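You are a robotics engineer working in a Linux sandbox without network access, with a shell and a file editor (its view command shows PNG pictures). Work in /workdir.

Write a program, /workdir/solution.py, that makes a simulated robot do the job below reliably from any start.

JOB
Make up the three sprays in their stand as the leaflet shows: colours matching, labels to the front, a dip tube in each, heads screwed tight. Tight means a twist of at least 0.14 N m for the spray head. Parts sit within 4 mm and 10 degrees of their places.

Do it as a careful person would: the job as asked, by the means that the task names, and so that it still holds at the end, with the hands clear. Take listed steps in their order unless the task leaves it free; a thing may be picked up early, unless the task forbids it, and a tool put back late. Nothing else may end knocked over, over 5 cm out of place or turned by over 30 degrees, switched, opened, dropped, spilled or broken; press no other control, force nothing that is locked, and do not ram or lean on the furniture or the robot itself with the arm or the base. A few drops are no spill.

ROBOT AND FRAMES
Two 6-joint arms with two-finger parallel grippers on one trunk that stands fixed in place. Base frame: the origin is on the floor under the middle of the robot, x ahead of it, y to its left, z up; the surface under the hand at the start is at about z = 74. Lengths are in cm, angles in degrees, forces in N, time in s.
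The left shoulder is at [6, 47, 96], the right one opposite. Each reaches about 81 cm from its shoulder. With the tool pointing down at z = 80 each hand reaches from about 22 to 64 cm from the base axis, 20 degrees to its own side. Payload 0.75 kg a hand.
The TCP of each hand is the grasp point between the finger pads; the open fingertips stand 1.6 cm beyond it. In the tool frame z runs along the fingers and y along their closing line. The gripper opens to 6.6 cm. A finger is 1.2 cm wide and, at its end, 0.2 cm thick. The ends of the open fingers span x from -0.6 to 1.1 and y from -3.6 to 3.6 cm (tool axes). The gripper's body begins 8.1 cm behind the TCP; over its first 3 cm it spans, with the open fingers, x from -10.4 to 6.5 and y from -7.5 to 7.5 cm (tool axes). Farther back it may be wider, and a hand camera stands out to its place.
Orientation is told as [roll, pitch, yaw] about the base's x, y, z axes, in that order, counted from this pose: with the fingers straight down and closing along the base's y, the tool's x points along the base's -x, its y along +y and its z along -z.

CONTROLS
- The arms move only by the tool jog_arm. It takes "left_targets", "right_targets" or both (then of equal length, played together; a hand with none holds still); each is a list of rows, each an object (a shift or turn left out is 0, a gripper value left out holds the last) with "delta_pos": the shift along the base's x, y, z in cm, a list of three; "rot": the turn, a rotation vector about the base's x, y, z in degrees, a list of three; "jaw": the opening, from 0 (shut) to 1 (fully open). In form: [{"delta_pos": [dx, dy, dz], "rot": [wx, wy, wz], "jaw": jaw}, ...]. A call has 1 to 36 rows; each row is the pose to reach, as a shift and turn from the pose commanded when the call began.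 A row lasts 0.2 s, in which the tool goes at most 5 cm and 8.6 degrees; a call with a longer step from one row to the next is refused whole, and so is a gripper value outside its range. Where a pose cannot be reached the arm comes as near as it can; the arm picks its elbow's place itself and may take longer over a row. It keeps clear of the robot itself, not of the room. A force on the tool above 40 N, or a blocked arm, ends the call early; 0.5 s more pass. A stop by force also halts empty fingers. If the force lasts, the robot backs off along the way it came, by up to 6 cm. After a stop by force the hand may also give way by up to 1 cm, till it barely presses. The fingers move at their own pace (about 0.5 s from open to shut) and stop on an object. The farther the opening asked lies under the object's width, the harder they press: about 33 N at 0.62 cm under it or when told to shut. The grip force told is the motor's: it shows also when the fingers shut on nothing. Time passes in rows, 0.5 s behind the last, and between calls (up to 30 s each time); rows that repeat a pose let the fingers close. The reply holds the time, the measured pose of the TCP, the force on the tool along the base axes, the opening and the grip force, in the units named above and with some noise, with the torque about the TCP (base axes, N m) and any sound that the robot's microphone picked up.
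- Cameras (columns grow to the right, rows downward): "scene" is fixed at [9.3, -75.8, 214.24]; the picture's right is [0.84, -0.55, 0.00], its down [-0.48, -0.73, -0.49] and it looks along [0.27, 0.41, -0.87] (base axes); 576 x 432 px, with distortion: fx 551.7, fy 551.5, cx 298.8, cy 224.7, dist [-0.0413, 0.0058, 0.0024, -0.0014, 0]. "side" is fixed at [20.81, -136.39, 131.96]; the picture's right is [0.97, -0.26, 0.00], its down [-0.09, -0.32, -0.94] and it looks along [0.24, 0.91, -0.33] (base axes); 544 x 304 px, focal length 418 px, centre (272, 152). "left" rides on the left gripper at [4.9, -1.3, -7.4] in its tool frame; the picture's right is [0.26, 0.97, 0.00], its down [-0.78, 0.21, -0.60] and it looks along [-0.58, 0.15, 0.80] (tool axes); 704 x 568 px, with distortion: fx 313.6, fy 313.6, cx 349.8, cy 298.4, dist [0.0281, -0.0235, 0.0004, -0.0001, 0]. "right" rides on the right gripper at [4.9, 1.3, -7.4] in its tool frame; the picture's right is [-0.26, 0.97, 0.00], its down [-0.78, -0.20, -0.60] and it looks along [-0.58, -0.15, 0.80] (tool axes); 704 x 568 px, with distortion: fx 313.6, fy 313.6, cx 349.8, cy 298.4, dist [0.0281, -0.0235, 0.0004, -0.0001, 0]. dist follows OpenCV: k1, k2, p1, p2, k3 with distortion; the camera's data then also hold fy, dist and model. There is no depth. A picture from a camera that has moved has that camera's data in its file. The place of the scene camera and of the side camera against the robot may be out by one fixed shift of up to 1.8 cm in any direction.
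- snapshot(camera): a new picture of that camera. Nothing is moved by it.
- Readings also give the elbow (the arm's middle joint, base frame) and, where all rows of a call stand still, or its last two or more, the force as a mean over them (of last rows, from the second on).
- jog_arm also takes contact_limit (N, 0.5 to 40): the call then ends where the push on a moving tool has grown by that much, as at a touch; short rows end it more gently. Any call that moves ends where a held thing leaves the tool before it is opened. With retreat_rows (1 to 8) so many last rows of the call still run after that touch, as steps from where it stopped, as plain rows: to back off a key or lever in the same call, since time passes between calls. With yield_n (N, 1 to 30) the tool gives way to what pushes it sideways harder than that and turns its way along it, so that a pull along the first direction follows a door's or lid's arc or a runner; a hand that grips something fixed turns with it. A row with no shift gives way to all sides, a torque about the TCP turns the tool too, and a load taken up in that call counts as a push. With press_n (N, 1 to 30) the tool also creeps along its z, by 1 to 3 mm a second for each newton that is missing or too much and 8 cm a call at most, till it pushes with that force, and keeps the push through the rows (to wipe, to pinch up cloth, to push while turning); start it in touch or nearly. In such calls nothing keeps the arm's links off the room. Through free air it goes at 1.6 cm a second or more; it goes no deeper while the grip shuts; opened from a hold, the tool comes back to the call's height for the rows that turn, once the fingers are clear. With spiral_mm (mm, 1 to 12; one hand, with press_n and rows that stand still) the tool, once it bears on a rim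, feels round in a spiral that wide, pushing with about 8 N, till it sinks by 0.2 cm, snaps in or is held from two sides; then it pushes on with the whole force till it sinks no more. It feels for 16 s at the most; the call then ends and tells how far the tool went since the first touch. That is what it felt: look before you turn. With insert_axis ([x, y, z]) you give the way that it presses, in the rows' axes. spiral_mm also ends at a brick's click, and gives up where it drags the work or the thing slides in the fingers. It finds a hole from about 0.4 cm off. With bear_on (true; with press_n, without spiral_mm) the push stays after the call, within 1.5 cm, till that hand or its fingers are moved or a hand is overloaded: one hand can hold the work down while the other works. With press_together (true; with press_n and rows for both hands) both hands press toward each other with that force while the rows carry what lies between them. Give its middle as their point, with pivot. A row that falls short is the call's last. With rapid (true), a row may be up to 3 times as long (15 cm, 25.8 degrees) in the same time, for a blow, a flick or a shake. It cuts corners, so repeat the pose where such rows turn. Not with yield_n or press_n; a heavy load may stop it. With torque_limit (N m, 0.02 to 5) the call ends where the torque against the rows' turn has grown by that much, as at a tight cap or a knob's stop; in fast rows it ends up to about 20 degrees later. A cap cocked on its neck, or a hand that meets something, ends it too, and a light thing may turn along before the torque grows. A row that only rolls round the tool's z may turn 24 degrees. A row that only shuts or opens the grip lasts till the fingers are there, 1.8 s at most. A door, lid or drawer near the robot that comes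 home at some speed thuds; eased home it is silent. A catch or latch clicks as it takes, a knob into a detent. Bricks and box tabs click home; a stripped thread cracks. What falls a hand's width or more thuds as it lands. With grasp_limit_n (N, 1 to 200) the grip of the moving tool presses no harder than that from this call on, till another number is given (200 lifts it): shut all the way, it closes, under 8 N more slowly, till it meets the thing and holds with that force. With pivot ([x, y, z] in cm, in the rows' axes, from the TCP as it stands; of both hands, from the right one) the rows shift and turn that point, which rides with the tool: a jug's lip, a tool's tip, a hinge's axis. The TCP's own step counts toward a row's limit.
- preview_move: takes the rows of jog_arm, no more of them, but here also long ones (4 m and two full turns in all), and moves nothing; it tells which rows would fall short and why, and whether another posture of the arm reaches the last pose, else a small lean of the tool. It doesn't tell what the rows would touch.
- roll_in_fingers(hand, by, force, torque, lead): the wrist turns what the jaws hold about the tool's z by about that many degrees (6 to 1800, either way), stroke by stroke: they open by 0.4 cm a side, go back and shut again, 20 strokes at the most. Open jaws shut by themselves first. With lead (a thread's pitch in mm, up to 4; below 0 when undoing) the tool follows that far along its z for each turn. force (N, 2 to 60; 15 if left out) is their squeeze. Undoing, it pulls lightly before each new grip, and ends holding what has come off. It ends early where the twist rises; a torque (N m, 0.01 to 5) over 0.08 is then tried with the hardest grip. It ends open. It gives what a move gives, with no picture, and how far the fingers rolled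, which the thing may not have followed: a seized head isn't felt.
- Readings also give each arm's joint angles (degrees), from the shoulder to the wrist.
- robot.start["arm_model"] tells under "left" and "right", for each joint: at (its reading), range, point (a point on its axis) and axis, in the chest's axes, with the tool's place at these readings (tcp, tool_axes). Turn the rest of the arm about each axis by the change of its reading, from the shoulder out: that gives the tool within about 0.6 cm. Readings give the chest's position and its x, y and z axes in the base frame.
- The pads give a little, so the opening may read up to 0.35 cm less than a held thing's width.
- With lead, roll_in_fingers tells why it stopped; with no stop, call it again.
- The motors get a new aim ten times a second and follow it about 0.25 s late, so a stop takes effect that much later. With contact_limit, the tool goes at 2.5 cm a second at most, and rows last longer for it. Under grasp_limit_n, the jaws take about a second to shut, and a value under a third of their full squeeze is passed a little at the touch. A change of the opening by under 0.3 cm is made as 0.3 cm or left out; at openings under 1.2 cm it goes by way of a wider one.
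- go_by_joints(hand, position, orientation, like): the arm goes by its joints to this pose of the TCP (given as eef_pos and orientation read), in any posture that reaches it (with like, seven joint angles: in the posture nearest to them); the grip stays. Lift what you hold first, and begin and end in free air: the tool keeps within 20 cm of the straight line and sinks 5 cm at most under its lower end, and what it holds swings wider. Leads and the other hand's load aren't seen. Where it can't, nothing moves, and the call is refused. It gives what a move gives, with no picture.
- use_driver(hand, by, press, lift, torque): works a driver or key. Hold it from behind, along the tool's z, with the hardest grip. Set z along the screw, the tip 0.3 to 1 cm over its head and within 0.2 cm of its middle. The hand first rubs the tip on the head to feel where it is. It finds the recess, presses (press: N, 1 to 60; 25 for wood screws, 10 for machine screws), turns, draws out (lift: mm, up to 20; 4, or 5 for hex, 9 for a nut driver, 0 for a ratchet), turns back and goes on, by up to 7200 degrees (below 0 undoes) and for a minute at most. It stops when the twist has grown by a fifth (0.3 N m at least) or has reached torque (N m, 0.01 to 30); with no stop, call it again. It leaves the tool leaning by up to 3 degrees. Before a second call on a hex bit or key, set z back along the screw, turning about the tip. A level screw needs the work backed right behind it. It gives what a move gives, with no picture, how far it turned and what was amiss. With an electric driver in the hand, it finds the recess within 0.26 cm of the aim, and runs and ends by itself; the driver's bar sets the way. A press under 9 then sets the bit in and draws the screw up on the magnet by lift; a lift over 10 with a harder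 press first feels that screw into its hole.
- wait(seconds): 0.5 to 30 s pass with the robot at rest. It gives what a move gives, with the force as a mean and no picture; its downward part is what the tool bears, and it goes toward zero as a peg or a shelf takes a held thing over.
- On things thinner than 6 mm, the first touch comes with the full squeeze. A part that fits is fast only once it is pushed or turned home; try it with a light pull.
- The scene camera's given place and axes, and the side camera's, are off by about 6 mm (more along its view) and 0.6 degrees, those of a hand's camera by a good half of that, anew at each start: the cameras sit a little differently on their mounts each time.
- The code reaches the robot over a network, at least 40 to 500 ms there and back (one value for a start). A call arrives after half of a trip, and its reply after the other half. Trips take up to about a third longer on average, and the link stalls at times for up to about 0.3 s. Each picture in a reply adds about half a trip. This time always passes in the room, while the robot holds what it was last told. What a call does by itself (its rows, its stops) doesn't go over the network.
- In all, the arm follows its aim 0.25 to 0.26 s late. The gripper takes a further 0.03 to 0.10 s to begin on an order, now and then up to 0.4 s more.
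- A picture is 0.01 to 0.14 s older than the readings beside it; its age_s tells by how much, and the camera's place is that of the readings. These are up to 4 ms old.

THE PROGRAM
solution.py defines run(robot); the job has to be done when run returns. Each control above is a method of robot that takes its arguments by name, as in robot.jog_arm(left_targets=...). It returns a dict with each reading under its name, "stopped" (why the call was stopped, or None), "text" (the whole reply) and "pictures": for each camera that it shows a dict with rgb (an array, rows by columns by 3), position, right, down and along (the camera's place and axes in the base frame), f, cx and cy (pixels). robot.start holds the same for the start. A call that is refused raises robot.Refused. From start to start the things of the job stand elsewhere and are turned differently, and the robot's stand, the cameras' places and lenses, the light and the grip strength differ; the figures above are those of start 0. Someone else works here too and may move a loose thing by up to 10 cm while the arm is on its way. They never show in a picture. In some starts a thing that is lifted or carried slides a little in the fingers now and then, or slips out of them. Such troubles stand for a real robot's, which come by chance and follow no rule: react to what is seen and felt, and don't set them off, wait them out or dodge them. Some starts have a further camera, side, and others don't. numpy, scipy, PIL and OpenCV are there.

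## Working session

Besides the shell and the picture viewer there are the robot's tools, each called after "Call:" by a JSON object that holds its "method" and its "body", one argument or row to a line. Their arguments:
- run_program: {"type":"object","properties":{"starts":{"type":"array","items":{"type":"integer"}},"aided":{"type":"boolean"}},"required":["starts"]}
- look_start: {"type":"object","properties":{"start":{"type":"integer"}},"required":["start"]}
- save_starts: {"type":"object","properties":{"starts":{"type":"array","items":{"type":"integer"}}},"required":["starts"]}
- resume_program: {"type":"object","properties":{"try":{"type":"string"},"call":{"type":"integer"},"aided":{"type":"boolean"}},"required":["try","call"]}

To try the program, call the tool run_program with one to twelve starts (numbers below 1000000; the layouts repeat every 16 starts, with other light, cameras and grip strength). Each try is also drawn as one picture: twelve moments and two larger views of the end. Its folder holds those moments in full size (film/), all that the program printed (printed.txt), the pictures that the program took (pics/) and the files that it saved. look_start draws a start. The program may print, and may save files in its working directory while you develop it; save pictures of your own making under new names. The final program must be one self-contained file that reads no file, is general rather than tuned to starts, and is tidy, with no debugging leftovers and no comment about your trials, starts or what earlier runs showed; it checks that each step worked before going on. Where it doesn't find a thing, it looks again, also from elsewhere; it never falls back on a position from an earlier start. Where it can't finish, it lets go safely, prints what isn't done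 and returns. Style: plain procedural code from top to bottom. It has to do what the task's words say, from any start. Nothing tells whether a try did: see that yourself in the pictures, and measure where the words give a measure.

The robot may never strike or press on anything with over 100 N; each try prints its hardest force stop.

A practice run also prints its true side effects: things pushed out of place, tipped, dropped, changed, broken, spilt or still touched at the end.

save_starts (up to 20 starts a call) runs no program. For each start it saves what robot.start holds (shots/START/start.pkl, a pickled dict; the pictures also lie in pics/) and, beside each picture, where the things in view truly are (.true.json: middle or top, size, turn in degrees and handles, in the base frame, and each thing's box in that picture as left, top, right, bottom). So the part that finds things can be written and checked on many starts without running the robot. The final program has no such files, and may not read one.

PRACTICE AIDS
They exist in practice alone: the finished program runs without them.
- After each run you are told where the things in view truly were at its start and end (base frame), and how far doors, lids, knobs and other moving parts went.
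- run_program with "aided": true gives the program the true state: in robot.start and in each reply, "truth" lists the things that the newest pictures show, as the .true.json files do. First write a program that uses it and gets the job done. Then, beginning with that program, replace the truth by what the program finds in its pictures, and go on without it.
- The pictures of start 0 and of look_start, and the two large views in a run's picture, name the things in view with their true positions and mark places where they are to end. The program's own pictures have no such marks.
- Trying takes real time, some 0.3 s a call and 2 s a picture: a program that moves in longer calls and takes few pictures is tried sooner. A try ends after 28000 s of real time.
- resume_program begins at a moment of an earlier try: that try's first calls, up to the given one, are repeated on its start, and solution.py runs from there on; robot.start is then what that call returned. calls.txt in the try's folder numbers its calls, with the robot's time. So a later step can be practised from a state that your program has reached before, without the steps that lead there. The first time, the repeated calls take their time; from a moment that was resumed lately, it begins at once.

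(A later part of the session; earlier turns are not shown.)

```bash
cd /workdir && sed -n 1020,1420p solution.py
```

```text
    tools, postures, cameras = tools[good], postures[good], cameras[good]
    free = clearance(hand, postures, hand_balls(OPEN))
    sight = room(point + (cameras[:, None, :3, 3] - point) * np.linspace(0.15, 1, 12)[:, None], 0, [*ignore, TABLE])
    costs = 3 * ramp(free, 6, 2) + 6 * ramp(sight, 2.5, 0) + distance[good] / 5 + norm((postures - joints(hand)) * JOINT_SWEEP, axis=1) / 50
    # Rolled on its side, the camera has its own fingers before upright things.
    costs += 2 * cameras[:, 2, 0] ** 2 - 4 * abs(cameras[:, :3, 2] @ axis) + variety(len(costs))
    if held(OTHER[hand]) in things("tube"):
        # A tube shows well against the table, but hardly against a wall.
        behind = point + cameras[:, :3, 2] * (TABLE - 3 - point[2]) / cameras[:, 2, 2:3]
        costs += 3 * ramp((abs(behind[:, :2] - TABLE_MIDDLE) - (20, 52)).max(1), -3, 8)
    return tools, np.where(free > 2, costs, np.inf)


def go_and_see(hands, point, bearings, slopes, ignore, axis=(0, 0, 0)):
    """Take the hand that suits best to a viewpoint. Returns that hand, or None if there is no viewpoint."""
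    options = []
    for hand in hands:
        tools, costs = viewpoints(hand, point, bearings, slopes, ignore, axis)
        options += [(costs[k], hand, tools[k]) for k in np.argsort(costs)[:3] if np.isfinite(costs[k])]
    for _, hand, tool in sorted(options, key=lambda option: option[0]):
        postures = route(hand, posture(hand, tool))
        if postures and not jog(hand, postures, gap=OPEN):
            return hand
    return None


# ---------------------------------------------------------------- finding things

SURVEY = {"left": ((40, 44, 109, -90), (28, 36, 107, -20), (34, 26, 109, -65), (33, 15, 109, 0)),
          "right": ((34, -55, 104, 90), (27, -42, 106, 10), (30, -28, 108, 35), (34, -15, 109, 20))}
# The ways in which a thing can rest, over the table top, and how far its tilt and height may differ from them.
# The second is flat on its side; those with a tilt of over 10 degrees are for a thing that has fallen against something.
RESTS = {"stand": [(EYE, 0.1, 0.03)],
         "bottle": [(shift(z=0.7), 0.7, 0.4), (shift(z=2) @ turn(0, 90), 3, 0.3), (shift(z=3) @ turn(1, 90), 3, 0.3),
                    (shift(z=3.8) @ turn(0, 90), 13, 1.3), (shift(z=1.5) @ turn(0, 35), 15, 1.2)],
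         "head": [(shift(z=2.2), 0.7, 0.15)] + [(shift(z=z) @ turn(0, side), tilt, tilt / 12) for side in (95, -95)
                                                for z, tilt in ((1.8, 5), (3, 18))] + [(shift(z=0.3), 1, 0.4)],
         "tube": [(shift(z=0.8), 1, 0.1), (shift(z=0.4) @ turn(0, 86), 3, 0.4), (shift(z=1.5) @ turn(0, 70), 15, 1.5)]}


def add_thing(name, kind, colour=None):
    parts = shape_of(kind, colour)
    paint = colour or ("grey" if kind == "stand" else "white")
    add_node(name, None, EYE, np.ones(6), kind=kind, colour=colour, paint=paint, parts=parts, balls=shape_balls(parts),
             skin=shape_skin(parts[:-2 if kind == "tube" else None], paint),
             found=False, front=0, laid=0, turned=0.0, way=1, tight=False, undone=False)


def filled(view, polygons, margin):
    mask = np.zeros(view["image"].shape[:2], np.uint8)
    for polygon in polygons:
        cv2.fillConvexPoly(mask, np.int32(np.clip(polygon, -20000, 20000)), 1)
    return cv2.dilate(mask, np.ones((2 * margin + 1,) * 2, np.uint8)) > 0


def evidence(view, paint):
    """For each pixel, from 1 where it shows a thing of this paint that is not yet known, to -1 where it shows the table."""
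    like, bare, others = likeness(paint, view["image"]), likeness("table or wood", view["image"]), screens(view)
    if paint == "white":
        red, _, blue = np.moveaxis(view["image"], -1, 0) + 12
        tints = np.uint8(np.clip(128 + 300 * np.log(blue / red), 0, 255))
        like = like * ramp(np.float32(cv2.absdiff(tints, cv2.medianBlur(tints, 71))), 10, 22)
    if paint == "grey":
        top = cv2.findNonZero(cv2.erode(np.uint8(bare > 0.5), np.ones((9, 9), np.uint8)))
        like = like * filled(view, [] if top is None else [cv2.convexHull(top)], 4)
    out = like - (1 - like) * (0.25 + 0.75 * bare)
    out[(filled(view, [polygon for _, _, polygon in others], 4) | view["glare"] & (paint == "white")) & (out < 0)] = 0
    out[filled(view, [polygon for piece, _, polygon in others if paint in (piece["paint"], "white", "grey")], 4)] = 0
    return np.pad(cv2.GaussianBlur(out, (0, 0), 1.5)[1:-1, 1:-1], 1)


def coverage(ballot, skin, poses):
    """The sum of a view's votes under a shape, for each of its poses."""
    lens, camera, votes = ballot
    poses = (inv(camera) @ poses).astype(np.float32)
    points = poses[:, :3, :3] @ np.float32(skin[0].T) + poses[:, :3, 3:]
    depth = np.maximum(points[:, 2], 3)
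    areas = np.maximum(-(poses[:, :3, :3] @ np.float32(skin[1].T) * points).sum(1), 0) / depth ** 3
    columns, rows = (np.clip(points[:, k] / depth * lens[k, k] + lens[k, 2] + 0.5, 0, votes.shape[1 - k] - 1).astype(int) for k in (0, 1))
    return (votes[rows, columns] * areas).sum(1) * lens[0, 0] ** 2


def search(ballots, skin, rest, tried):
    """The pose in the first view, away from places already tried, at which a resting shape gets the most votes, or None."""
    (lens, camera, votes), chance, count = ballots[0], state["chance"], 1500
    rows, columns = np.nonzero(votes > 0.5)
    if len(rows) < 25:
        return None
    rest = shift(*-apply(rest, skin[0].mean(0))[:2], TABLE) @ rest
    pixels = chance.choice(np.c_[columns, rows, np.ones(len(rows))], count)
    rays = pixels @ inv(lens).T @ camera[:3, :3].T
    yaws, anchors = chance.uniform(0, 360, count), apply(rest, chance.choice(skin[0], count))
    hits = camera[:3, 3] + rays * (anchors[:, 2:] - camera[2, 3]) / np.minimum(rays[:, 2:], -0.01)
    guesses = np.c_[(hits - (turn(2, yaws)[:, :3, :3] @ anchors[:, :, None])[:, :, 0])[:, :2], yaws]
    for spread in (1.2, 0.7, 0.4, 0.2, 0):
        guesses = guesses[(abs(guesses[:, :2] - TABLE_MIDDLE) < (22, 66)).all(1) & (abs(flat(guesses)[:, None] - tried) > 3.5).all(1)]
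        if not len(guesses):
            return None
        poses = turn(2, guesses[:, 2]) @ rest
        poses[:, :2, 3] += guesses[:, :2]
        scores = sum(coverage(ballot, skin, poses) for ballot in ballots)
        guesses = np.repeat(guesses[np.argsort(-scores)[:15]], 20, 0)
        guesses += chance.normal(size=guesses.shape) * spread * (1, 1, 15) * (np.arange(len(guesses)) % 20 > 0)[:, None]
    return poses[scores.argmax()] if scores.max() > 20 else None


def support(name, views, reach=36):
    """Track a thing through views. Returns by how many its outline points found outnumber those missed.

    Any straight edge can pass for one side of a tube, so a tube counts only if both its sides are found."""
    balance = 0
    for view in views:
        take_reading(view["reading"])
        result = track(view, name, reach)
        if result:
            worth = ramp(result["weakest"], 0.15, 0.45) if nodes[name]["kind"] == "tube" and not nodes[name]["parent"] else 1
            balance += result["good"] * worth * (result["surprise"] < 6) - result["missed"]
    return balance


def seats(name):
    """The places that a thing is made for and that are free, as the parent and the pose in it."""
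    kind, colour = nodes[name]["kind"], nodes[name]["colour"]
    if kind == "bottle" and "stand" in things():
        return [("stand", shift((COLOURS.index(colour) - 1) * PITCH, 0, POCKET_FLOOR))]
    standing = [bottle for bottle in things("bottle") if nodes[bottle]["parent"] == "stand"]
    if kind == "tube":
        return [(bottle, TUBE_SEAT) for bottle in standing if family(bottle) == [bottle]]
    return [(bottle, shift(z=HEAD_LOOSE)) for bottle in standing if kind == "head" and nodes[bottle]["colour"] == colour]


def guess_places(name, views, ballots, tried):
    """The best guesses at where a thing rests, each as its support in one view, its weight, that view and the model with it."""
    memory, guesses, is_tube = remember(), [], nodes[name]["kind"] == "tube"
    for k, view in enumerate(views):
        for places, (rest, tilt, height) in zip(tried, RESTS[nodes[name]["kind"]]):
            # Much passes for a tube in one view, so all views vote on tubes.
            pose = search(ballots[k:] + ballots[:k] if is_tube else [ballots[k]], nodes[name]["skin"], rest, places)
            if pose is not None:
                reset_node(name, None, pose, np.zeros(6))
                unsettle(name, shift(*middle(name)), (tilt, tilt, 15, 3, 3, height))
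                nodes[name]["found"] = True
                places += [flat(middle(name))] * is_tube
                guesses.append((support(name, [view], 9), 0.6 if tilt > 10 else 1, view, remember()))
                recall(memory)
    return sorted((guess for guess in guesses if guess[0] > 0), key=lambda guess: -guess[0] * guess[1])[:7]


def guess_seats(name):
    """The guesses that a thing is in one of its seats, a head perhaps cocked, or a tube in the socket next to another one."""
    memory, guesses, kind = remember(), [], nodes[name]["kind"]
    places = [(parent, pose @ turn(2, yaw), 0.15) for parent, pose in seats(name) for yaw in range(0, 360 if kind == "head" else 1, 30)]
    row = np.array([world(tube)[:3, 3] for tube in things("tube") if in_socket(tube) and kind == "tube"])
    for foot, yaw in itertools.product(row, range(0, 360, 12)):
        pose = shift(*foot) @ turn(2, yaw) @ shift(SOCKET_PITCH)
        if (abs(norm(row - pose[:3, 3], axis=1)[:, None] - (SOCKET_PITCH, 2 * SOCKET_PITCH)).min(1) < 0.7).all():
            places.append((None, pose, 0.5))
    for (parent, pose, doubt), tilt in itertools.product(places, (1, 12) if kind == "head" else [1]):
        reset_node(name, parent, pose, (tilt, tilt, 10, doubt, doubt, 0.3 if kind == "head" else 0.05))
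        nodes[name]["found"] = True
        guesses.append((0, 1 if tilt > 10 else 1.5, {"hand": "right"}, remember()))
    recall(memory)
    return guesses


def find(name, views):
    """Search views for a thing, and keep the guess that all of them bear out best."""
    nodes[name].update(found=False, front=0)
    before, ballots, best, kind = remember(), [], (25, None), nodes[name]["kind"]
    # A tube that no hand has taken from its socket is sought upright only, at first.
    tried = [[] for _ in RESTS[kind][:1 if kind == "tube" and "hold" not in nodes[name] and state["setbacks"] < 4 else None]]
    for view in views:
        take_reading(view["reading"])
        ballots.append((view["lens"], world(view["camera"]), evidence(view, nodes[name]["paint"])))
    for _ in range(4 if kind == "tube" else 1):
        recall(before)
        for balance, weight, first, memory in guess_places(name, views, ballots, tried) + guess_seats(name):
            recall(memory)
            balance += support(name, sorted((view for view in views if view is not first), key=lambda view: view["hand"] != first["hand"]))
            if balance * weight > best[0]:
                best = balance * weight, remember()
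        if best[0] > 50:
            break
    recall(best[1] or before)
    if nodes[name]["front"] < 0:
        flip(name)


def chart(views):
    """Map how high boards and the leaflet stand, and how far each cell lies inside the table's edge and inside its bare part."""
    bare, low, white = np.zeros((3, len(CELLS)), bool)
    for view in views:
        take_reading(view["reading"])
        pixels, shown = locate(view, CELLS)
        image, hidden = cv2.blur(view["image"], (3, 3)), filled(view, [polygon for _, _, polygon in screens(view)], 2)
        shown[shown] = ~hidden[tuple(np.int32(pixels[shown, ::-1].T))]
        for cells, paint in ((bare, "table"), (low, "table or wood"), (white, "white")):
            cells[shown] |= likeness(paint, sample(image, pixels[shown])) > 0.8
    bare, low, white = (cells.reshape(CHART_SIZE) for cells in (bare, low, white))
    bare, low = ndimage.binary_opening(bare, np.ones((2, 2))), ndimage.binary_opening(low, np.ones((3, 3)))
    within = (CELLS[:, 0] > 45).reshape(CHART_SIZE) & (low.sum(0) > 8)
    leaflet = ndimage.binary_opening(ndimage.binary_closing(white & within, np.ones((5, 5))) & ~low, np.ones((4, 4)))
    heights = ndimage.maximum_filter(np.minimum(2.2 * np.cumsum(leaflet, 0), 28), 3)
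    for board in patches(ndimage.binary_opening(low & ~bare, np.ones((2, 2)))):
        heights = np.maximum(heights, 0.8 * board)
    top = next(patches(bare), bare)
    inland, free = (ndimage.distance_transform_edt(np.pad(cells, 1))[1:-1, 1:-1] - 0.5 for cells in (top, top & (heights == 0)))
    state.update(heights=heights, inland=inland, free=free)


def patches(cells):
    """The large connected patches of cells, the largest first, each filled out to its convex hull."""
    labels = ndimage.label(cells)[0]
    sizes = np.bincount(labels.ravel())[1:]
    for label in np.argsort(-sizes)[:(sizes > 25).sum()] + 1:
        hull = cv2.convexHull(cv2.findNonZero(np.uint8(labels == label)))
        yield cv2.fillConvexPoly(np.zeros(CHART_SIZE, np.uint8), hull, 1) > 0


def may_be_covered(name):
    """Whether a tube is in a bottle whose head is unaccounted for, and so may be on top of it."""
    parent = nodes[name]["parent"]
    return nodes[name]["kind"] == "tube" and parent is not None and nodes[parent]["colour"] + " head" in lost()


def take_stock(views):
    """Find the things that are not known, or that the views show to be no longer where they were."""
    for kind in KINDS:
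        for name in things(kind):
            if nodes[name]["parent"] not in HANDS and not may_be_covered(name):
                memory = remember()
                loosen(name, 2, 0.3)
                if support(name, views) < (-30 if nodes[name]["parent"] else -5):
                    recall(memory)
                    nodes[name]["found"] = False
    # Bottles hide each other, so each is sought once more when the others are known.
    missing = [name for name in lost() if not nodes[name]["found"]]
    for kind in ("stand", "bottle", "bottle", "head", "tube"):
        for name in missing:
            if nodes[name]["kind"] == kind:
                find(name, views)


def survey():
    """Look over the table; from somewhat other places each time. A hand with a load stays put, unless a thing is lost."""
    resting = [hand for hand in HANDS if held(hand) and not lost()]
    views = [photograph(hand) for hand in resting]
    for hand in [hand for hand in HANDS if hand not in resting]:
        if not resting:
            park(OTHER[hand])
        for place in SURVEY[hand]:
            *place, yaw = place + (variety(4) - variety(4)) * (1.3, 2.2, 0.4, 9)
            pose = shift(*place) @ turn(2, yaw) @ DOWN
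            q = posture(hand, pose)
            if leeway(q) > 0 and clearance(hand, q, np.vstack([hand_balls(OPEN)] + carried(hand))) > 1.5 and route(hand, q):
                travel(hand, pose)
                views.append(photograph(hand))
    reading = state["reading"]
    take_stock(views)
    if not resting:
        chart(views)
    take_reading(reading)


# ---------------------------------------------------------------- picking and placing

TILTS = np.array([0, 8, -8, 15, -15, 22, -22, 30, -30, 45, -45, 60, -60, 75, -75, 90, -90, 105, -105])
BEARINGS = np.arange(0, 360, 15)
SIDES = turn(2, BEARINGS)
APPROACH = shift(z=-4.0)
LAST_RESORT = 40.0
UNTHREAD = 50.0
# The holds on things: the height on the thing, how far beyond the TCP that lies, the thing's width there, the opening
# to come with, how near the hand has to get, the squeeze, and from which sides and at which tilts the hand may come.
ALONG, ACROSS = BEARINGS[:, None] % 180 == 0, BEARINGS[:, None] % 180 == 90
HOLDS = {"stand": dict(height=3.1, depth=0.6, width=4.9, gap=OPEN, near=0.28, force=200, fits=ALONG & (abs(TILTS) <= 45)),
         "bottle": dict(height=13.25, depth=0.7, width=2.58, gap=OPEN, near=0.28, force=25, fits=abs(TILTS) <= 90),
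         "body": dict(height=6.3, depth=0.3, width=5.7, gap=OPEN, near=0.2, force=15, fits=ACROSS & (abs(TILTS) >= 75)),
         "tube": dict(height=13.92 + abs(TILTS) / 400, depth=1.25, width=1.18, gap=OPEN, near=0.18, force=18, fits=abs(TILTS) <= 90),
         "head": dict(height=5.0, depth=0.6, width=2.3, gap=OPEN, near=0.28, force=200, fits=ALONG),
         "collar": dict(height=1.3, depth=0.7, width=3.44, gap=4.9, near=0.2, force=25, fits=ACROSS & (abs(TILTS) >= 60))}
# How high a thing has to rise to come clear of its seat, and of where it stands at first.
SEAT_DEPTH = {"bottle": POCKET_TOP - POCKET_FLOOR, "tube": TUBE_FLANGE, "head": BOTTLE_HEIGHT + 0.2 - HEAD_LOOSE}
FIRST_RISE = {"bottle": 4.5, "tube": 7.0, "head": 4.5}
# The heights of the sockets that the tubes stand in at first, and of the pegs that the heads sit on.
POSTS = {"tube": 6.0, "head": 3.4}


def is_lying(name):
    return lean(world(name)[:3, 2]) > 45


def hold_on(name):
    """The hold that a thing is in, or else the one that suits it; a head that lies on its side is taken by its collar."""
    node = nodes[name]
    if node["parent"] in HANDS:
        return node["hold"]
    return "collar" if node["kind"] == "head" and is_lying(name) else node["kind"]


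def opening(name, hold):
    """How far the fingers open for a hold; less for a tube that has fallen among other things."""
    return 3.2 if hold == "tube" and is_lying(name) else HOLDS[hold]["gap"]


def grips(hold):
    """The tool poses of a hold in the thing's axes, by side and tilt; tilted above 0, the camera is on top."""
    tilted = turn(1, TILTS)
    tilted[:, 2, 3] = HOLDS[hold]["height"]
    return SIDES[:, None] @ tilted @ DOWN @ shift(0 if hold == "head" else -0.25, 0, -HOLDS[hold]["depth"])


def rise(name, parent):
    kind = nodes[name]["kind"]
    return SEAT_DEPTH[kind] + 1.6 if parent else FIRST_RISE[kind]


def effort(hand, tools, lift, ignore, gap=OPEN):
    """What it costs to reach each tool pose, to draw back from it and to lift from it; inf where that can't be done."""
    postures = posture(hand, np.array([tools, tools @ APPROACH, shift(z=lift) @ tools]))
    spare = leeway(postures).min(0)
    costs = np.where(spare > 1, 3 * ramp(spare, 14, 0) ** 2 + 2 * ramp(postures[2, ..., 2], 56, 34) ** 2, np.inf)
    good = np.isfinite(costs)
    if good.any():
        free = clearance(hand, postures[:2, good].reshape(-1, 6), hand_balls(gap), ignore, alone=True).reshape(2, -1).min(0)
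        costs[good] += np.where(free > -0.8, 3 * ramp(free, 1.5, -0.2) ** 2 + (free < -0.2) * LAST_RESORT * (1 - free), np.inf)
    return costs


def nearest_grip(name):
    """The side and the tilt of the grip that a held thing is in."""
    likenesses = np.trace((nodes[name]["pose"] @ grips(nodes[name]["hold"]))[..., :3, :3], axis1=-2, axis2=-1)
    return np.unravel_index(likenesses.argmax(), likenesses.shape)


def grip_costs(name, hold, parent, pose):
    """The cost of each grip of a hold, by hand, side and tilt, on a thing at a pose in a parent."""
    tools, ignore = world(parent) @ pose @ grips(hold), family(name) + lineage(parent)[:1]
    lifts = [(rise(name, parent), 0)]
    if nodes[name]["parent"] in HANDS:
        tools = tools @ inv(nodes[name]["pose"] @ grips(hold)[nearest_grip(name)])
        # A tube that has swung in the fingers may have to go in at a slant, which takes little more reach than its seat does.
        lifts += [(4, 10)] * (hold == "tube")
    costs = [[effort(hand, tools, lift, ignore, opening(name, hold)) + extra for hand in HANDS] for lift, extra in lifts]
    return np.min(costs, 0) + (TILTS / 30) ** 2


def draw_back(hand):
    """Draw an open hand back along its fingers; it leans toward its shoulder where the arm is too short for that."""
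    away, tip = turn(2, heading(world(hand)[:3, 3] - SHOULDER[hand])), shift(*world(hand)[:3, 3])
    poses = tip @ away @ turn(1, np.array([0, -4, -8, -12, 4, 8])) @ inv(tip @ away) @ world(hand) @ APPROACH
    if slide(hand, poses[np.minimum(leeway(posture(hand, poses)), 0).argmax()]):
        raise Trouble("the %s hand met something" % hand)


def is_holding(hand, name):
    return -0.55 < finger_gap(hand) - HOLDS[nodes[name]["hold"]]["width"] < 0.45


def aim(hand, target, within, names, cameras):
    """Look and move until the tool is at target(), which the pictures keep correcting. The named things have to be in them."""
    for _ in range(4):
        if held(hand):
            add_doubt(held(hand), (0.3, 0.3, 0.3, 0.04, 0.04, 0.04))
        fits = [look(camera) for camera in cameras]
        for name in names:
            if not is_there(fits, name):
                raise Trouble("the %s is not where it was" % name)
        if is_at(hand, target(), within):
            break
        settle(hand, target(), within * 0.7)
    return fits


def grasp(hand, name, hold, grip):
    """Close the fingers on a thing. They close over a tube's brittle flange before they come down to it."""
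    nodes[name]["hold"] = hold
    width, near, force = (HOLDS[hold][key] for key in ("width", "near", "force"))
    ready, gap = shift(z=0.4 if hold == "tube" else 0) @ grip, opening(name, hold)
    park(OTHER[hand])
    travel(hand, world(name) @ grip @ APPROACH, gap)
    if not nodes[name]["parent"] and not in_socket(name):
        loosen(name, 0.5, 0.1)
    for second_try in (False, True):
        aim(hand, lambda: world(name) @ grip @ APPROACH, np.clip((gap - width) / 4, near, 0.7), [name], [hand])
        settle(hand, world(name) @ ready, 0.7 * near)
        if second_try or not missed(aim(hand, lambda: world(name) @ ready, near, [], [hand])[0], name) or name == "stand":
            break
        draw_back(hand)
    if hold == "tube":
        set_fingers(hand, width + 0.42, force)
        slide(hand, world(name) @ grip, touch=True)
    set_fingers(hand, 0, force)
    if not is_holding(hand, name):
        raise Trouble("the fingers did not close on the " + name)


def is_lifted(bottle, observer):
    """Whether a look from the side shows a bottle to hang above the floor of its pocket."""
    if not go_and_see([observer], middle(bottle) + (0, 0, 3), BEARINGS, (10, 20, 30), family(bottle)):
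        return False
```

```bash
cd /workdir && sed -n 1420,1780p solution.py
```

```text
        return False
    memory, before = remember(), nodes[bottle]["pose"][2, 3]
    add_doubt(bottle, (0.5, 0.5, 3, 0.1, 0.1, 1.5))
    lifted = seen(look(observer), bottle) and nodes[bottle]["pose"][2, 3] > before + 0.7
    recall(memory)
    return lifted


def unthread(hand, name):
    """Turn a held head out of the thread that it has caught, and see that its bottle stays behind."""
    bottle, seat, axis = nodes[name]["colour"] + " bottle", world(hand), shift(*world(name)[:3, 3])
    poses = [shift(z=0.4 + share) @ axis @ turn(2, share * UNTHREAD) @ inv(axis) @ seat for share in np.linspace(0, 1, 11)]
    try:
        stop = follow(hand, np.array(poses), 0.5)
        loosen(bottle, 8, 0)
        if stop or not is_holding(hand, name) or is_lifted(bottle, OTHER[hand]):
            raise Trouble("the %s did not come off its bottle" % name)
    except Trouble:
        slide(hand, shift(z=(seat - world(hand))[2, 3]) @ world(hand), 1, touch=True)
        release(hand, name, bottle)
        raise


def pick(hand, name, hold, grip):
    grasp(hand, name, hold, grip)
    parent = nodes[name]["parent"]
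    height, (x, y, z) = world(hand)[2, 3] + rise(name, parent), world(name)[:3, 3]
    if in_socket(name) or hold == "head" and not parent and z > TABLE + 1.5:
        state["posts"].append(part(box((x - 1.2, x + 1.2), (y - 1.2, y + 1.2), (TABLE, TABLE + POSTS[hold])), None))
    reparent(name, hand)
    nodes[name].update(turned=0.0, way=1, tight=False)
    loosen(name, 1.5, 0.15)
    if hold == "head" and parent:
        unthread(hand, name)
    if slide(hand, shift(z=height - world(hand)[2, 3]) @ world(hand), 1.5) or not is_holding(hand, name):
        raise Trouble("the %s did not come up with the hand" % name)
    look(hand)


def release(hand, name, parent):
    relax(hand)
    set_fingers(hand, HOLDS[hold_on(name)]["gap"])
    reparent(name, parent)
    add_doubt(name, (1, 1, 2, 0.15, 0.15, 0.15))
    draw_back(hand)


def way_out(hand, name, seat, depth, height):
    """The move that takes a held thing out of its seat by a height. Where the arm is too short, a tube slants toward it."""
    mouth = shift(*apply(seat, (0, 0, depth))) @ turn(2, heading(SHOULDER[hand] - seat[:3, 3]))
    slants = np.linspace(0, 0.8 if depth == TUBE_FLANGE else 0, 5)
    tops, moves = (mouth @ turn(1, slants * z) @ inv(mouth) @ shift(z=z) for z in (depth + 1.6, height))
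    return moves[np.minimum(leeway(posture(hand, tops @ seat @ inv(nodes[name]["pose"]))), 0).argmax()]


def lower(hand, name, parent, pose):
    """Bring a held thing over its place, aim by both hands' cameras and set it down there, still holding it."""
    kind, depth = nodes[name]["kind"], SEAT_DEPTH[nodes[name]["kind"]] if parent else 0
    near, slopes = (0.25, (20, 32, 45)) if kind == "tube" else (0.16, (10, 20, 30))

    def raised(height):
        return way_out(hand, name, world(parent) @ pose, depth, height)

    def over(height):
        tool = raised(height) @ world(parent) @ pose @ inv(nodes[name]["pose"])
        return shift(z=max(TABLE - apply(tool, (0, 0, FINGERTIP))[2], 0)) @ tool

    def height_left():
        return (world(hand) - over(0))[2, 3]

    def sinks_to(height):
        return height < 0 or not slide(hand, over(height), 1, touch=True) and height_left() < height + 0.7

    def is_in_line(level):
        loosen(name, 1, 0.15)
        fits = [look(camera) for camera in cameras]
        in_sight = any(seen(fit, name) for fit in fits) or not missed(fits[-1], name)
        return not parent or in_sight and norm(apply(inv(world(parent) @ pose) @ world(name), (0, 0, level))[:2]) < 1.1

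    park(OTHER[hand])
    travel(hand, over(depth + 1.6))
    first_sight = look(hand)
    if parent and missed(first_sight, "stand") and first_sight["stand"]["share"] < 0.35 and not seen(first_sight, parent):
        raise Trouble("the stand is not where it was")
    for attempt in range(3):
        # The tip of a tube is seen best by the hand that holds it, unless the hand is tilted far.
        cameras, mouth, axis = [hand], apply(world(parent) @ pose, (0, 0, depth + 2)), world(hand)[:3, 1 - attempt % 2]
        if (kind != "tube" or state["setbacks"] >= 1 or not -22 <= TILTS[nearest_grip(name)[1]] <= 15) \
                and go_and_see([OTHER[hand]], mouth, BEARINGS, slopes, family(name) + family(parent or name), axis):
            cameras.insert(0, OTHER[hand])
        loosen(name, 4, 0.25)
        aim(hand, lambda: over(depth + 1.6), 0.5, [name] + lineage(parent)[:1], cameras)
        if parent:
            settle(hand, over(depth + 0.6), 0.7 * near)
            aim(hand, lambda: over(depth + 0.6), near, [], cameras)
        if sinks_to(depth - 1.3) and (kind != "tube" or sinks_to(depth - 4) and is_in_line(0)) and sinks_to(0.3):
            slide(hand, over(-0.7 if kind == "bottle" else -0.3 if parent else 0), 1, touch=True)
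            if is_in_line(depth) and height_left() < (0.7 if not parent else 0.28 if kind == "head" else 0.45) and is_holding(hand, name):
                return
        if not is_holding(hand, name):
            raise Trouble("the %s slipped from the fingers" % name)
        if kind == "head" and parent and height_left() < 0.6:
            unthread(hand, name)
        slide(hand, raised(depth + 1.6) @ inv(raised(height_left())) @ world(hand), 1.5)
        state["setbacks"] += 1
    raise Trouble("the %s did not go into its seat" % name)


def place(hand, name, parent, pose):
    lower(hand, name, parent, pose)
    if nodes[name]["kind"] == "head" and parent and lean(-world(hand)[:3, 2]) < 4:
        return twist(hand, name)
    release(hand, name, parent)
    nodes[name]["laid"] += is_lying(name)
    unsettle(name, shift(*middle(name)), (2, 2, 0, 0.3, 0.3, 0.3))
    doubt = np.array([(0.5, 0.5, 30), (0.2, 0.2, 0.05) if parent else (5, 5, 0.05)])
    constrain(name, parent, pose, (doubt @ abs(pose[:3, :3])).ravel())
    fits = look(hand)
    if missed(fits, name):
        raise Trouble("the %s did not stay in its place" % name)


def has_room(name, points, margin):
    """For each set of points, whether they are over the bare table and away from all other things."""
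    return (state["free"][cells_at(points)].min(-1) > margin - 2) & (room(points, 0, family(name) + [TABLE]) > margin)


def brink(points):
    """The cost of setting a thing down so near the table's edge that it could fall off."""
    return 6 * ramp(state["inland"][cells_at(points)], 16, 6)


def free_spots(name):
    """Places where a thing can stand on the table with room round it, as parent and pose."""
    spots = box(range(24, 56, 4), range(-46, 44, 4), [TABLE])
    return [(None, shift(*spot)) for spot in spots[has_room(name, spots[:, None] + box([0], [0], (2, 7, 12)), 6.5)]]


def first_costs(name, hold):
    """The cost of each grip of a hold on a thing where it is now; of a held thing, only the grip that it is in."""
    node = nodes[name]
    if node["parent"] not in HANDS:
        costs = grip_costs(name, hold, node["parent"], node["pose"]) + np.where(HOLDS[hold]["fits"], 0, np.inf)
        if hold == "head" and node["parent"]:
            costs += np.max([grip_costs(name, hold, node["parent"], node["pose"] @ turn(2, UNTHREAD * k / 3)) for k in (1, 2, 3)], 0)
        if hold == "tube":
            # At these tilts the camera would see the tube end on.
            costs += 8 * np.isin(TILTS, (22, 30))
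        return costs + variety(costs.shape)
    costs = np.full((2, len(SIDES), len(TILTS)), np.inf)
    costs[HANDS.index(node["parent"])][nearest_grip(name)] = 0 if hold == node["hold"] else np.inf
    return costs


def last_costs(name, hold, parent, pose):
    """The cost of each grip for setting a thing into its seat, where the hand's camera should see past it."""
    blind = np.interp(TILTS, (-45, -30, -22, -15, 8, 15, 22, 30), (9, 3, 0, 0, 0, 0.7, 9, 9) if hold == "tube" else (4, 4, 4, 0, 0, 0, 0, 4))
    return grip_costs(name, hold, parent, pose) + (TILTS / 20) ** 2 + blind + (hold == "head") * 5 * (TILTS != 0)


def by_turn(first, second):
    """The sums of grip costs at two places, for each turn by SIDES that the thing is given at the second."""
    return np.array([first + np.roll(second, -k, 1) for k in range(len(SIDES))])


def best_leg(name, hold, options, keep_off=()):
    """The cheapest of options (costs by turn, parent, pose) as a leg: cost, hand, hold, grip, parent and pose."""
    costs, parent, pose = min(options, key=lambda option: option[0].min(), default=(np.full((1, 1, 1, 1), np.inf), None, EYE))
    turned, hand, side, tilt = np.unravel_index(costs.argmin(), costs.shape)
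    legs = [(costs.min(), HANDS[hand], hold, grips(hold)[side, tilt], parent, pose @ SIDES[turned])]
    if abs(world(name)[2, 1]) > 0.8:
        legs.append(plan_lay(name, keep_off))
    return min(legs, key=lambda leg: leg[0])


def plan_lay(name, keep_off):
    """The best leg that takes a lying thing from above and lays it where it is easier to grip for standing it up."""
    kind = nodes[name]["kind"]
    hold, next_hold, extra = {"bottle": ("body", "bottle", 10), "tube": ("tube", "tube", 28), "head": ("collar", "collar", 28)}[kind]
    first = first_costs(name, hold)
    hand, side, tilt = np.unravel_index(first.argmin(), first.shape)
    places, grip = box(range(30, 56, 4), range(-40, 41, 4), range(0, 360, 30)), grips(hold)[side, tilt]
    poses = turn(2, places[:, 2]) @ shift(0, 7, TABLE - 0.1) @ RESTS[kind][1][0] @ turn(2, 180 * (world(name)[2, 1] < 0))
    poses[:, :2, 3] += places[:, :2]
    spines = poses[:, None, :3, 3] + poses[:, None, :3, 2] * np.linspace(0, 15, 6)[:, None]
    poses = poses[has_room(name, spines, 5.5) & (abs(flat(spines)[..., None] - keep_off) > 5).all((1, 2))]
    tools = poses[:, None] @ grips(next_hold)[ACROSS & np.isin(TILTS, (45, 60)) & HOLDS[next_hold]["fits"]]
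    # Laying a thing once more seldom helps, and only the right hand is sure to reach every bottle.
    again = 20 * nodes[name]["laid"]
    onward = np.min([effort(other, tools, FIRST_RISE[kind], [name]) + (3 + again) * (other == "left" and kind != "bottle")
                     for other in HANDS], (0, 2), initial=np.inf)
    middles = poses[:, :3, 3] + 7 * poses[:, :3, 2]
    costs = effort(HANDS[hand], poses @ grip, 4, [name]) + onward + abs(flat(middles - middle(name))) / 15 + brink(middles) / 2
    if not len(costs):
        return np.inf, HANDS[hand], hold, grip, None, EYE
    return first.min() + costs.min() + extra + again, HANDS[hand], hold, grip, None, poses[costs.argmin()]


def plan_carry(name, parent, pose):
    """The best next leg of a thing's way to its seat: straight there, or to a stop where it can be gripped anew."""
    hold = "bottle" if nodes[name]["kind"] == "bottle" else hold_on(name)
    first, last = first_costs(name, hold), last_costs(name, hold, parent, pose)
    options = [(by_turn(first, last)[:None if hold == "tube" else 1], parent, pose)]
    if options[0][0].min() > 7 and np.isfinite(first.min()):
        last = last.min(1, keepdims=True) if hold == "tube" else last + np.where(HOLDS[hold]["fits"], 0, np.inf)
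        stops = [seat for seat in seats(name) if seat[0] != parent] if hold == "tube" else free_spots(name)
        detour = 7 if is_lying(name) else 20 if nodes[name]["parent"] in HANDS else np.inf
        for stop, at_stop in [(parent, pose)] if hold == "collar" else stops:
            spot, between = (world(stop) @ at_stop)[:3, 3], (last_costs if stop else grip_costs)(name, hold, stop, at_stop)
            onward = np.minimum(by_turn(last, between).min((1, 2, 3)), detour)
            way = abs(flat(spot - world(name)[:3, 3])) + abs(flat(spot - (world(parent) @ pose)[:3, 3]))
            options.append((by_turn(first, between) + onward[:, None, None, None] + 4 + way / 30 + brink(spot) * (not stop), stop, at_stop))
    return best_leg(name, hold, options)


def plan_aside(name, keep_off):
    """The best leg that puts a thing on the table, well away from some places."""
    hold = "bottle" if nodes[name]["kind"] == "bottle" else hold_on(name)
    first, options = first_costs(name, hold), []
    for _, spot in free_spots(name) if np.isfinite(first.min()) else []:
        apart, way = abs(keep_off - flat(spot[:3, 3])).min(), abs(flat(spot[:3, 3] - middle(name)))
        if apart > 6:
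            extra = 4 + 3 * ramp(apart, 10, 6) + way / 15 + brink(spot[:3, 3])
            options.append((by_turn(first, grip_costs(name, hold, None, spot)) + extra, None, spot))
    return best_leg(name, hold, options, keep_off)


def carry(name, leg):
    cost, hand, hold, grip, parent, pose = leg
    if not np.isfinite(cost):
        raise Trouble("no hand can bring the %s to its place" % name)
    if held(hand) != name:
        pick(hand, name, hold, grip)
    place(hand, name, parent, pose)


# ---------------------------------------------------------------- screwing

LAST_TURN = 45.0
# A head ends turned on its bottle as it began, and screwing takes the bottle round by its play in the pocket.
HEAD_START = shift(z=HEAD_LOOSE) @ turn(2, 4)


def wrist_room(hand, postures, way=1):
    """How far the wrist can still turn the way that screws a head down, or with way -1 the other way."""
    return JOINT_HIGH[5] - 8 - way * postures[5] * MIRROR[hand][5]


def stroke(hand, name, angle, pace, torque):
    """Turn a held head clockwise about its own axis, pressing lightly. Returns whether it resists with that torque."""
    axis, before = shift(*world(name)[:3, 3]), wrist_room(hand, joints(hand))
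    poses = [shift(z=-0.3 - part * (HEAD_LOOSE - HEAD_TIGHT) / THREAD) @ axis @ turn(2, -part) @ inv(axis) @ world(hand)
             for part in np.linspace(0, angle, 2 + int(abs(angle) / 10))]
    # The first row sets the axis about which the torque is watched.
    stop = follow(hand, np.array(poses), pace, first_rows=[{"rot": [0, 0, -math.copysign(1, angle)]}], torque_limit=torque) or ""
    nodes[name]["turned"] += before - wrist_room(hand, joints(hand))
    return "torque" in stop or "blocked" in stop or state["reading"][hand + "_wrist_torque"][2] > torque


def screw_strokes(hand, name):
    """Turn a held head as far as the wrist goes, and slowly over the last of its thread. Returns whether it resists."""
    node, spare = nodes[name], wrist_room(hand, joints(hand))
    if node["way"] < 0:
        stroke(hand, name, -min(wrist_room(hand, joints(hand), -1), node["turned"] + LAST_TURN), 2.0, 1.5)
        return False
    left = THREAD - node["turned"]
    if left > LAST_TURN + 5 and stroke(hand, name, max(min(spare, left - LAST_TURN), 1), 2.0, 0.3):
        return True
    return spare > left + 35 and stroke(hand, name, min(wrist_room(hand, joints(hand)), 2 * LAST_TURN), 0.3, 0.3)


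def head_error(name):
    """By how many degrees a head on its bottle is turned from its place."""
    return abs(heading((inv(world("stand")) @ world(name))[:3, 0]))


def twist(hand, name):
    """Screw a held head on, let go of it and see how far it has got. One that jams or ends askew is undone, once."""
    node, bottle = nodes[name], nodes[name]["colour"] + " bottle"
    before = node["turned"]
    try:
        park(OTHER[hand])
        resists = screw_strokes(hand, name)
    finally:
        release(hand, name, bottle)
    # The wrist runs ahead of a head that resists.
    yaw, height = heading(node["pose"][:3, 0]) + 6 * resists, np.interp(node["turned"], (0, THREAD), (HEAD_LOOSE, HEAD_TIGHT))
    reset_node(name, bottle, shift(z=height) @ turn(2, yaw), (1, 1, 12 if resists else 4, 0.08, 0.08, 0.25))
    add_doubt(bottle, (0.3, 0.3, 3, 0.05, 0.05, 0.01))
    loosen("stand", 0.3, 0.08)
    askew = resists and seen(look(hand), name) and head_error(name) > 9
    node["tight"] = resists and (node["turned"] > THREAD - LAST_TURN or node["pose"][2, 3] < HEAD_TIGHT + 0.1)
    jammed = resists and not node["tight"] and node["turned"] - before < 30 or node["turned"] > 2 * THREAD
    if (node["tight"] and askew or jammed) and not node["undone"]:
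        node.update(way=-1, undone=True, tight=False, turned=min(node["turned"], THREAD + 20))
    elif jammed:
        raise Trouble("the %s does not screw down" % name)
    if node["way"] < 0 and node["turned"] < 10 - LAST_TURN:
        node.update(way=1, turned=0.0)


def tighten(name):
    """Take a new hold on a head, from above and with the wrist turned far back, and turn it on."""
    options = []
    for hand, grip in itertools.product(HANDS, grips("head")[ALONG & (TILTS == 0)]):
        if leeway(posture(hand, world(name) @ grip @ APPROACH)) > 0:
            elsewhere = abs(flat(world(hand)[:3, 3] - middle(name))) > 10
            options.append((wrist_room(hand, posture(hand, world(name) @ grip), nodes[name]["way"]) - 200 * elsewhere, hand, grip))
    if not options:
        raise Trouble("no hand reaches the %s from above" % name)
    _, hand, grip = max(options, key=lambda option: option[0])
    grasp(hand, name, "head", grip)
    reparent(name, hand)
    twist(hand, name)


# ---------------------------------------------------------------- drawing the stand closer
# The heads are screwed on from straight above by the right hand, and the tubes come from the left one,
# so every pocket has to be within the right hand's reach and one of them within the left hand's too.

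# Places on the table are complex numbers here: the stand is its middle and the direction from blue to pink.

POCKETS = np.array([-PITCH, 0, PITCH])
FOOTPRINT = np.r_[np.linspace(-15.8, 15.8, 10) - 4j, np.linspace(-15.8, 15.8, 10) + 4j, -15.8, 15.8]
WAYS = np.exp(1j * np.radians(np.arange(0, 360, 15)))
LENGTHS = np.arange(0, 25, 2.0)


def stand_place():
    return flat(world("stand")[:3, 3]), flat(world("stand")[:3, 0])


def stand_poses(middles, alongs):
    poses = turn(2, np.angle(alongs, deg=True))
    poses[..., :3, 3] = np.stack([middles.real, middles.imag, np.full(middles.shape, TABLE)], -1)
    return poses


def overreach(middles, alongs):
    """By how much a stand lies beyond easy reach; a pocket that neither hand reaches from above counts threefold."""
    left, right = (abs(np.multiply.outer(POCKETS, alongs) + middles - flat(SHOULDER[hand])) for hand in HANDS)
    beyond_both = np.minimum(left, right).max(0) - 54.5
    return np.max([right.max(0) - 53.5, 28 - right.min(0), left.min(0) - 56], 0).clip(0) + 2 * beyond_both.clip(0)


def pulls(middles, alongs, free):
    """Where stands go when pulled by a pocket, by stand, pocket, way and length, and whether they stay on the bare table.

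    Pulled at an end, a stand trails behind the hand like a cart; pulled in the middle, it keeps its direction."""
    pockets = POCKETS[:, None, None]
    along, trail = alongs[:, None, None] + 0 * pockets[..., 0] * WAYS, []
    for _ in LENGTHS:
        trail.append(along)
        for _ in range(2):
            along = along + np.sign(pockets[..., 0]) * WAYS / 21
            along = along / abs(along)
    trail = np.stack(trail, -1)
    hitches = middles[:, None, None, None] + pockets * trail[..., :1] + WAYS[:, None] * LENGTHS
    points = (hitches - pockets * trail)[..., None] + trail[..., None] * FOOTPRINT - flat(CELLS[0])
    spare = ndimage.map_coordinates(free, [points.real, points.imag], order=1)
    good = (spare >= np.minimum(spare[..., :1, :] - 0.4 + 0.1 * LENGTHS[:, None], 1.5)).all(-1)
```

```bash
cd /workdir && sed -n 1780,2064p solution.py
```

```text
    good = (spare >= np.minimum(spare[..., :1, :] - 0.4 + 0.1 * LENGTHS[:, None], 1.5)).all(-1)
    good &= (np.sign(pockets) * WAYS[:, None] / trail).real > -0.3
    return hitches - pockets * trail, trail, hitches, np.logical_and.accumulate(good, -1)


def pull_grips(pocket):
    return shift(POCKETS[pocket]) @ grips("stand")[HOLDS["stand"]["fits"]]


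def pull_efforts(poses, good):
    """The cost of the pulls of one stand, by pocket, way, length, hand and grip."""
    costs = np.full((*good.shape, 2, 22), np.inf)
    for pocket, side in itertools.product(range(3), range(2)):
        options, hand = pull_grips(pocket), HANDS[side]
        fit_to_begin = np.isfinite(effort(hand, poses[pocket, 0, 0] @ options, 0, []))
        chosen = good[pocket, :, :, None] & fit_to_begin
        tools = (poses[pocket, :, :, None] @ options)[chosen]
        costs[pocket, :, :, side][chosen] = effort(hand, tools, 0, ["stand"]) + 3 * ramp(np.nan_to_num(posture(hand, tools)[:, 2]), 70, 30)
    return np.maximum.accumulate(costs, 2) + np.tile(TILTS[:11] / 30, 2) ** 2


def plan_pull():
    """The first of up to three pulls that bring the stand within reach, and the overreach that is left after all."""
    balls = np.vstack([apply(world(name), nodes[name]["balls"][:, :3]) for name in things() if "stand" not in lineage(name)] + [[0, 0, 99]])
    from_things = cdist(CELLS[:, :2], balls[::3, :2]).min(1).reshape(CHART_SIZE)
    free = np.minimum(state["free"], from_things - 1)
    middles, alongs = (np.array([number]) for number in stand_place())
    spent, firsts, best = np.zeros(1), None, (4 * overreach(middles, alongs)[0], None, middles[0], alongs[0])
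    for _ in range(3):
        middles, alongs, hitches, good = pulls(middles, alongs, free)
        if firsts is None:
            poses = stand_poses(middles[0], alongs[0])
            efforts = pull_efforts(poses, good[0])
            costs, firsts = efforts.min((-1, -2))[None], np.arange(good.size)
        else:
            far = np.min([np.maximum.accumulate(abs(hitches - flat(SHOULDER[hand])), -1) for hand in HANDS], 0)
            near = np.minimum.accumulate(from_things[cells_at(np.stack([hitches.real, hitches.imag], -1))], -1)
            costs = np.where(good & (far < 64), 1 + 5 * ramp(far, 52, 64) + 4 * ramp(near, 12, 5), np.inf)
            firsts = np.repeat(firsts, good[0].size)
        costs = costs + spent[:, None, None, None] + 3 + LENGTHS * np.array([0.12, 0.25, 0.12])[:, None, None]
        kept = (np.isfinite(costs) & (LENGTHS > 2)).ravel()
        if not kept.any():
            break
        middles, alongs, spent, firsts = (values.ravel()[kept] for values in (middles, alongs, costs, firsts))
        beyond = overreach(middles, alongs)
        k = (spent + 4 * beyond).argmin()
        if spent[k] + 4 * beyond[k] < best[0]:
            best = spent[k] + 4 * beyond[k], firsts[k], middles[k], alongs[k]
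        order = np.argsort(spent + 0.5 * beyond)
        rounded = np.rint([middles.real / 2.5, middles.imag / 2.5, np.angle(alongs, deg=True) / 10])[:, order]
        order = order[np.sort(np.unique(rounded, axis=1, return_index=True)[1])[:200]]
        middles, alongs, spent, firsts = middles[order], alongs[order], spent[order], firsts[order]
    plan = {"cost": best[0], "left": overreach(*best[2:]), "end": best[2:], "path": None}
    if best[1] is not None:
        pocket, way, length = np.unravel_index(best[1], poses.shape[:3])
        side, grip = divmod(efforts[pocket, way, length].argmin(), 22)
        plan.update(hand=HANDS[side], grip=pull_grips(pocket)[grip], pocket=pocket, path=poses[pocket, way, :length + 1])
    return plan


def pull(hand, grip, pocket, path):
    """Draw the stand along a path by one of its pockets; the soft arm trails, so it aims ahead by what it falls short."""
    grasp(hand, "stand", "stand", grip)
    hitch, in_hand = np.array([POCKETS[pocket], 0, 0, 1]), inv(world(hand)) @ world("stand")
    tools, lead = path @ inv(path[0]) @ world(hand), np.zeros(3)
    for poses in [tools[1:]] + [tools[-1:]] * 3:
        stop = follow(hand, shift(*lead) @ poses, 0.7, touch=True)
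        short = (tools[-1] - world(hand))[:3, 3] * (1, 1, 0)
        lead += short
        if stop or norm(short) < 0.8 or norm(lead) > 6 or not is_holding(hand, "stand"):
            break
    reached = world(hand) @ in_hand @ hitch
    pose = path[norm(path @ hitch - reached, axis=1).argmin()]
    relax(hand)
    set_fingers(hand, OPEN)
    reset_node("stand", None, shift(*(reached - pose @ hitch)[:2]) @ pose, np.zeros(6))
    unsettle("stand", world("stand") @ shift(POCKETS[pocket]), (0.1, 0.1, 4, 1.2, 0.4, 0.03))
    draw_back(hand)
    go_and_see([hand], apply(world("stand"), (0, 0, 2)), range(0, 360, 30), (50, 65), ["stand"])
    if not seen(look(hand), "stand"):
        raise Trouble("the stand is not where it was pulled to")


def draw_stand_closer():
    """Make one pull, or clear a bottle out of the stand's way. Returns whether anything could be done."""
    plan = plan_pull()
    if in_hand():
        return plan["path"] is not None and set_aside(in_hand()[0])
    loose = [name for name in things("bottle") if not nodes[name]["parent"]]
    loose.sort(key=lambda name: abs(flat(middle(name)) - stand_place()[0]))
    for names in [[name] for name in loose] + [loose] if plan["left"] > 1 else []:
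        memory = remember()
        for name in names:
            nodes[name]["found"] = False
        without = plan_pull()
        recall(memory)
        if without["cost"] < plan["cost"] - 5 and without["path"] is not None:
            poses = np.array([*without["path"], stand_poses(*without["end"])])
            swept = flat(poses[:, None, :3, 3]) + flat(poses[:, None, :3, 0]) * FOOTPRINT
            leg = plan_aside(names[0], swept.ravel())
            if leg[0] < LAST_RESORT:
                carry(names[0], leg)
                return True
    if plan["path"] is not None:
        pull(plan["hand"], plan["grip"], plan["pocket"], plan["path"])
    return plan["path"] is not None


# ---------------------------------------------------------------- the job

def read_front(name):
    """Look at a face of a bottle or of the stand until it is clear which one is its front."""
    for _ in range(3):
        if abs(nodes[name]["front"]) < 0.5 and nodes[name]["parent"] not in HANDS:
            pose = world(name)
            upright = lean(pose[:3, 2]) < 45
            bearings = heading(pose[:3, 1]) + np.add.outer((0, 180), (-35, -18, 0, 18, 35)).ravel() + state["chance"].uniform(-8, 8)
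            hand = go_and_see(HANDS, apply(pose, (0, 0, 6)), bearings, (25, 35, 45) if upright else (55, 70), family(name))
            if hand and missed(look(hand), name):
                raise Trouble("the %s is not where it was" % name)
    if nodes[name]["front"] < 0:
        flip(name)


def in_hand():
    return [held(hand) for hand in HANDS if held(hand)]


def set_aside(name):
    """Stand a held thing on the table. Returns whether there was a place for it."""
    leg = plan_aside(name, stand_place()[0] + stand_place()[1] * FOOTPRINT)
    if np.isfinite(leg[0]):
        carry(name, leg)
    return np.isfinite(leg[0])


def bottle_is_set(name):
    return name in things() and nodes[name]["parent"] == "stand" and (nodes[name]["pose"][0, 0] * nodes[name]["front"] >= 0 or has_tube(name))


def has_tube(bottle):
    return any(nodes[name]["parent"] == bottle for name in things("tube"))


def head_is_set(name):
    """Whether a head is on its thread, or sits squarely on its bottle, turned as it has to be when the screwing begins."""
    node = nodes[name]
    on_bottle = node["parent"] == node["colour"] + " bottle" and lean(node["pose"][:3, 2]) < 8
    return on_bottle and (node["turned"] != 0 or abs(difference(HEAD_START, node["pose"])[2]) < 5)


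def open_moves():
    """The things that may be put into a seat now, with these seats: bottles, then tubes, then heads, from the right."""
    bottles = sorted(things("bottle"), key=lambda name: -norm(apply(world("stand"), seats(name)[0][1][:3, 3]) - SHOULDER["left"]))
    moves = [(name, *seats(name)[0]) for name in bottles if not bottle_is_set(name)]
    for k, bottle in enumerate(bottles):
        if not moves and not has_tube(bottle):
            moves = [(name, bottle, TUBE_SEAT) for name in things("tube") if nodes[name]["parent"] not in bottles[:k]]
    heads = [(nodes[bottle]["colour"] + " head", bottle, HEAD_START) for bottle in bottles]
    return moves or [move for move in heads if not (head_is_set(move[0]) and nodes[move[0]]["tight"])]


def next_step():
    """Do the next thing that the job needs. Returns False when nothing is left."""
    if lost():
        raise Trouble("the %s is not to be seen" % lost()[0])
    read_front("stand")
    moves = open_moves()
    if not moves:
        return False
    if overreach(*stand_place()) > 2 and draw_stand_closer():
        return True
    moves = [move for move in moves if move[0] in in_hand() or not in_hand()]
    if not moves:
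        return set_aside(in_hand()[0])
    legs = {}
    for name, parent, pose in moves:
        kind = nodes[name]["kind"]
        if kind == "head" and head_is_set(name):
            tighten(name)
            return True
        if kind == "bottle":
            read_front(name)
        legs[name] = plan_carry(name, parent, pose)
        if kind != "tube" and legs[name][0] < LAST_RESORT:
            break
    carry(*min(legs.items(), key=lambda item: item[1][0]))
    return True


def get_clear():
    """After trouble: keep what is still held, forget what has slipped, and draw the empty hands back."""
    take_reading(state["robot"].wait(seconds=0.5))
    for hand in HANDS:
        if held(hand) and not is_holding(hand, held(hand)):
            nodes[held(hand)].update(found=False, parent=None)
        if held(hand):
            loosen(held(hand), 4, 0.25)
            look(hand)
        if not held(hand) and finger_gap(hand) < 6.4:
            set_fingers(hand, OPEN)
        if not held(hand) and world(hand)[2, 3] < 98 and clearance(hand, joints(hand), hand_balls(OPEN), alone=True) < 2.5:
            draw_back(hand)


def check_hold(name):
    """See with the other hand's camera how a held thing hangs between the fingers."""
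    hand = nodes[name]["parent"]
    if go_and_see([OTHER[hand]], middle(name), BEARINGS, (20, 32, 45), family(name), world(hand)[:3, 1]):
        loosen(name, 4, 0.25)
        look(OTHER[hand])


def put_down(name):
    """Lower a held thing onto a free part of the table, as it hangs or else with the fingers straight down, and let go."""
    hand, balls = nodes[name]["parent"], load_balls(name, nodes[name]["pose"])
    spots, options = np.array([spot for _, spot in free_spots(name)]).reshape(-1, 4, 4), []
    for k, tool in enumerate([world(hand), *(SIDES[::6] @ DOWN)]):
        centres = apply(tool, balls[:, :3])
        tools = spots @ inv(shift(*centres.mean(0)[:2], (centres[:, 2] - balls[:, 3]).min())) @ tool
        costs = effort(hand, tools, 3, [name]) + norm((tools - world(hand))[:, :3, 3], axis=1) / 20 + brink(spots[:, :3, 3])
        options += [(cost + LAST_RESORT * (k > 0), pose) for cost, pose in zip(costs, tools) if np.isfinite(cost)]
    if not options:
        raise Trouble("there is no room to put the %s down" % name)
    tool = min(options, key=lambda option: option[0])[1]
    travel(hand, shift(z=3) @ tool)
    slide(hand, tool, 1, touch=True)
    release(hand, name, None)


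def not_done():
    faults = []
    for colour in COLOURS:
        bottle, head = colour + " bottle", colour + " head"
        if not bottle_is_set(bottle):
            faults.append("the %s is not in its pocket with its label to the front" % bottle)
        if not has_tube(bottle):
            faults.append("the %s has no dip tube" % bottle)
        if head not in things() or not head_is_set(head) or not nodes[head]["tight"]:
            faults.append("the %s is not screwed tight" % head)
        elif head_error(head) > 10:
            faults.append("the %s is turned from its place" % head)
    return faults


def run(robot):
    begin(robot)
    add_thing("stand", "stand")
    for k, colour in enumerate(COLOURS):
        add_thing(colour + " bottle", "bottle", colour)
        add_thing(colour + " head", "head", colour)
        add_thing("dip tube %d" % (k + 1), "tube")
    troubles = (Trouble, robot.Refused, np.linalg.LinAlgError)
    steps = in_a_row = 0
    for _ in range(30):
        try:
            get_clear()
            # A grip with which nothing works is given up.
            if in_a_row in (4, 7) and in_hand():
                put_down(in_hand()[0])
            survey()
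            for name in in_hand():
                check_hold(name)
            before = steps
            while steps < 80 and next_step():
                steps, in_a_row = steps + 1, 0
                state["setbacks"] /= 2
            if steps == before:
                break
        except troubles as trouble:
            print("Trouble:", trouble)
            state["setbacks"] += 1
            in_a_row += 1
            if in_a_row > 10:
                break
    for hand in HANDS:
        try:
            get_clear()
            if held(hand):
                put_down(held(hand))
            park(hand)
        except troubles as trouble:
            print("Trouble:", trouble)
    faults = not_done()
    print("Not done: " + "; ".join(faults) + "." if faults else "The three sprays are made up.")
```

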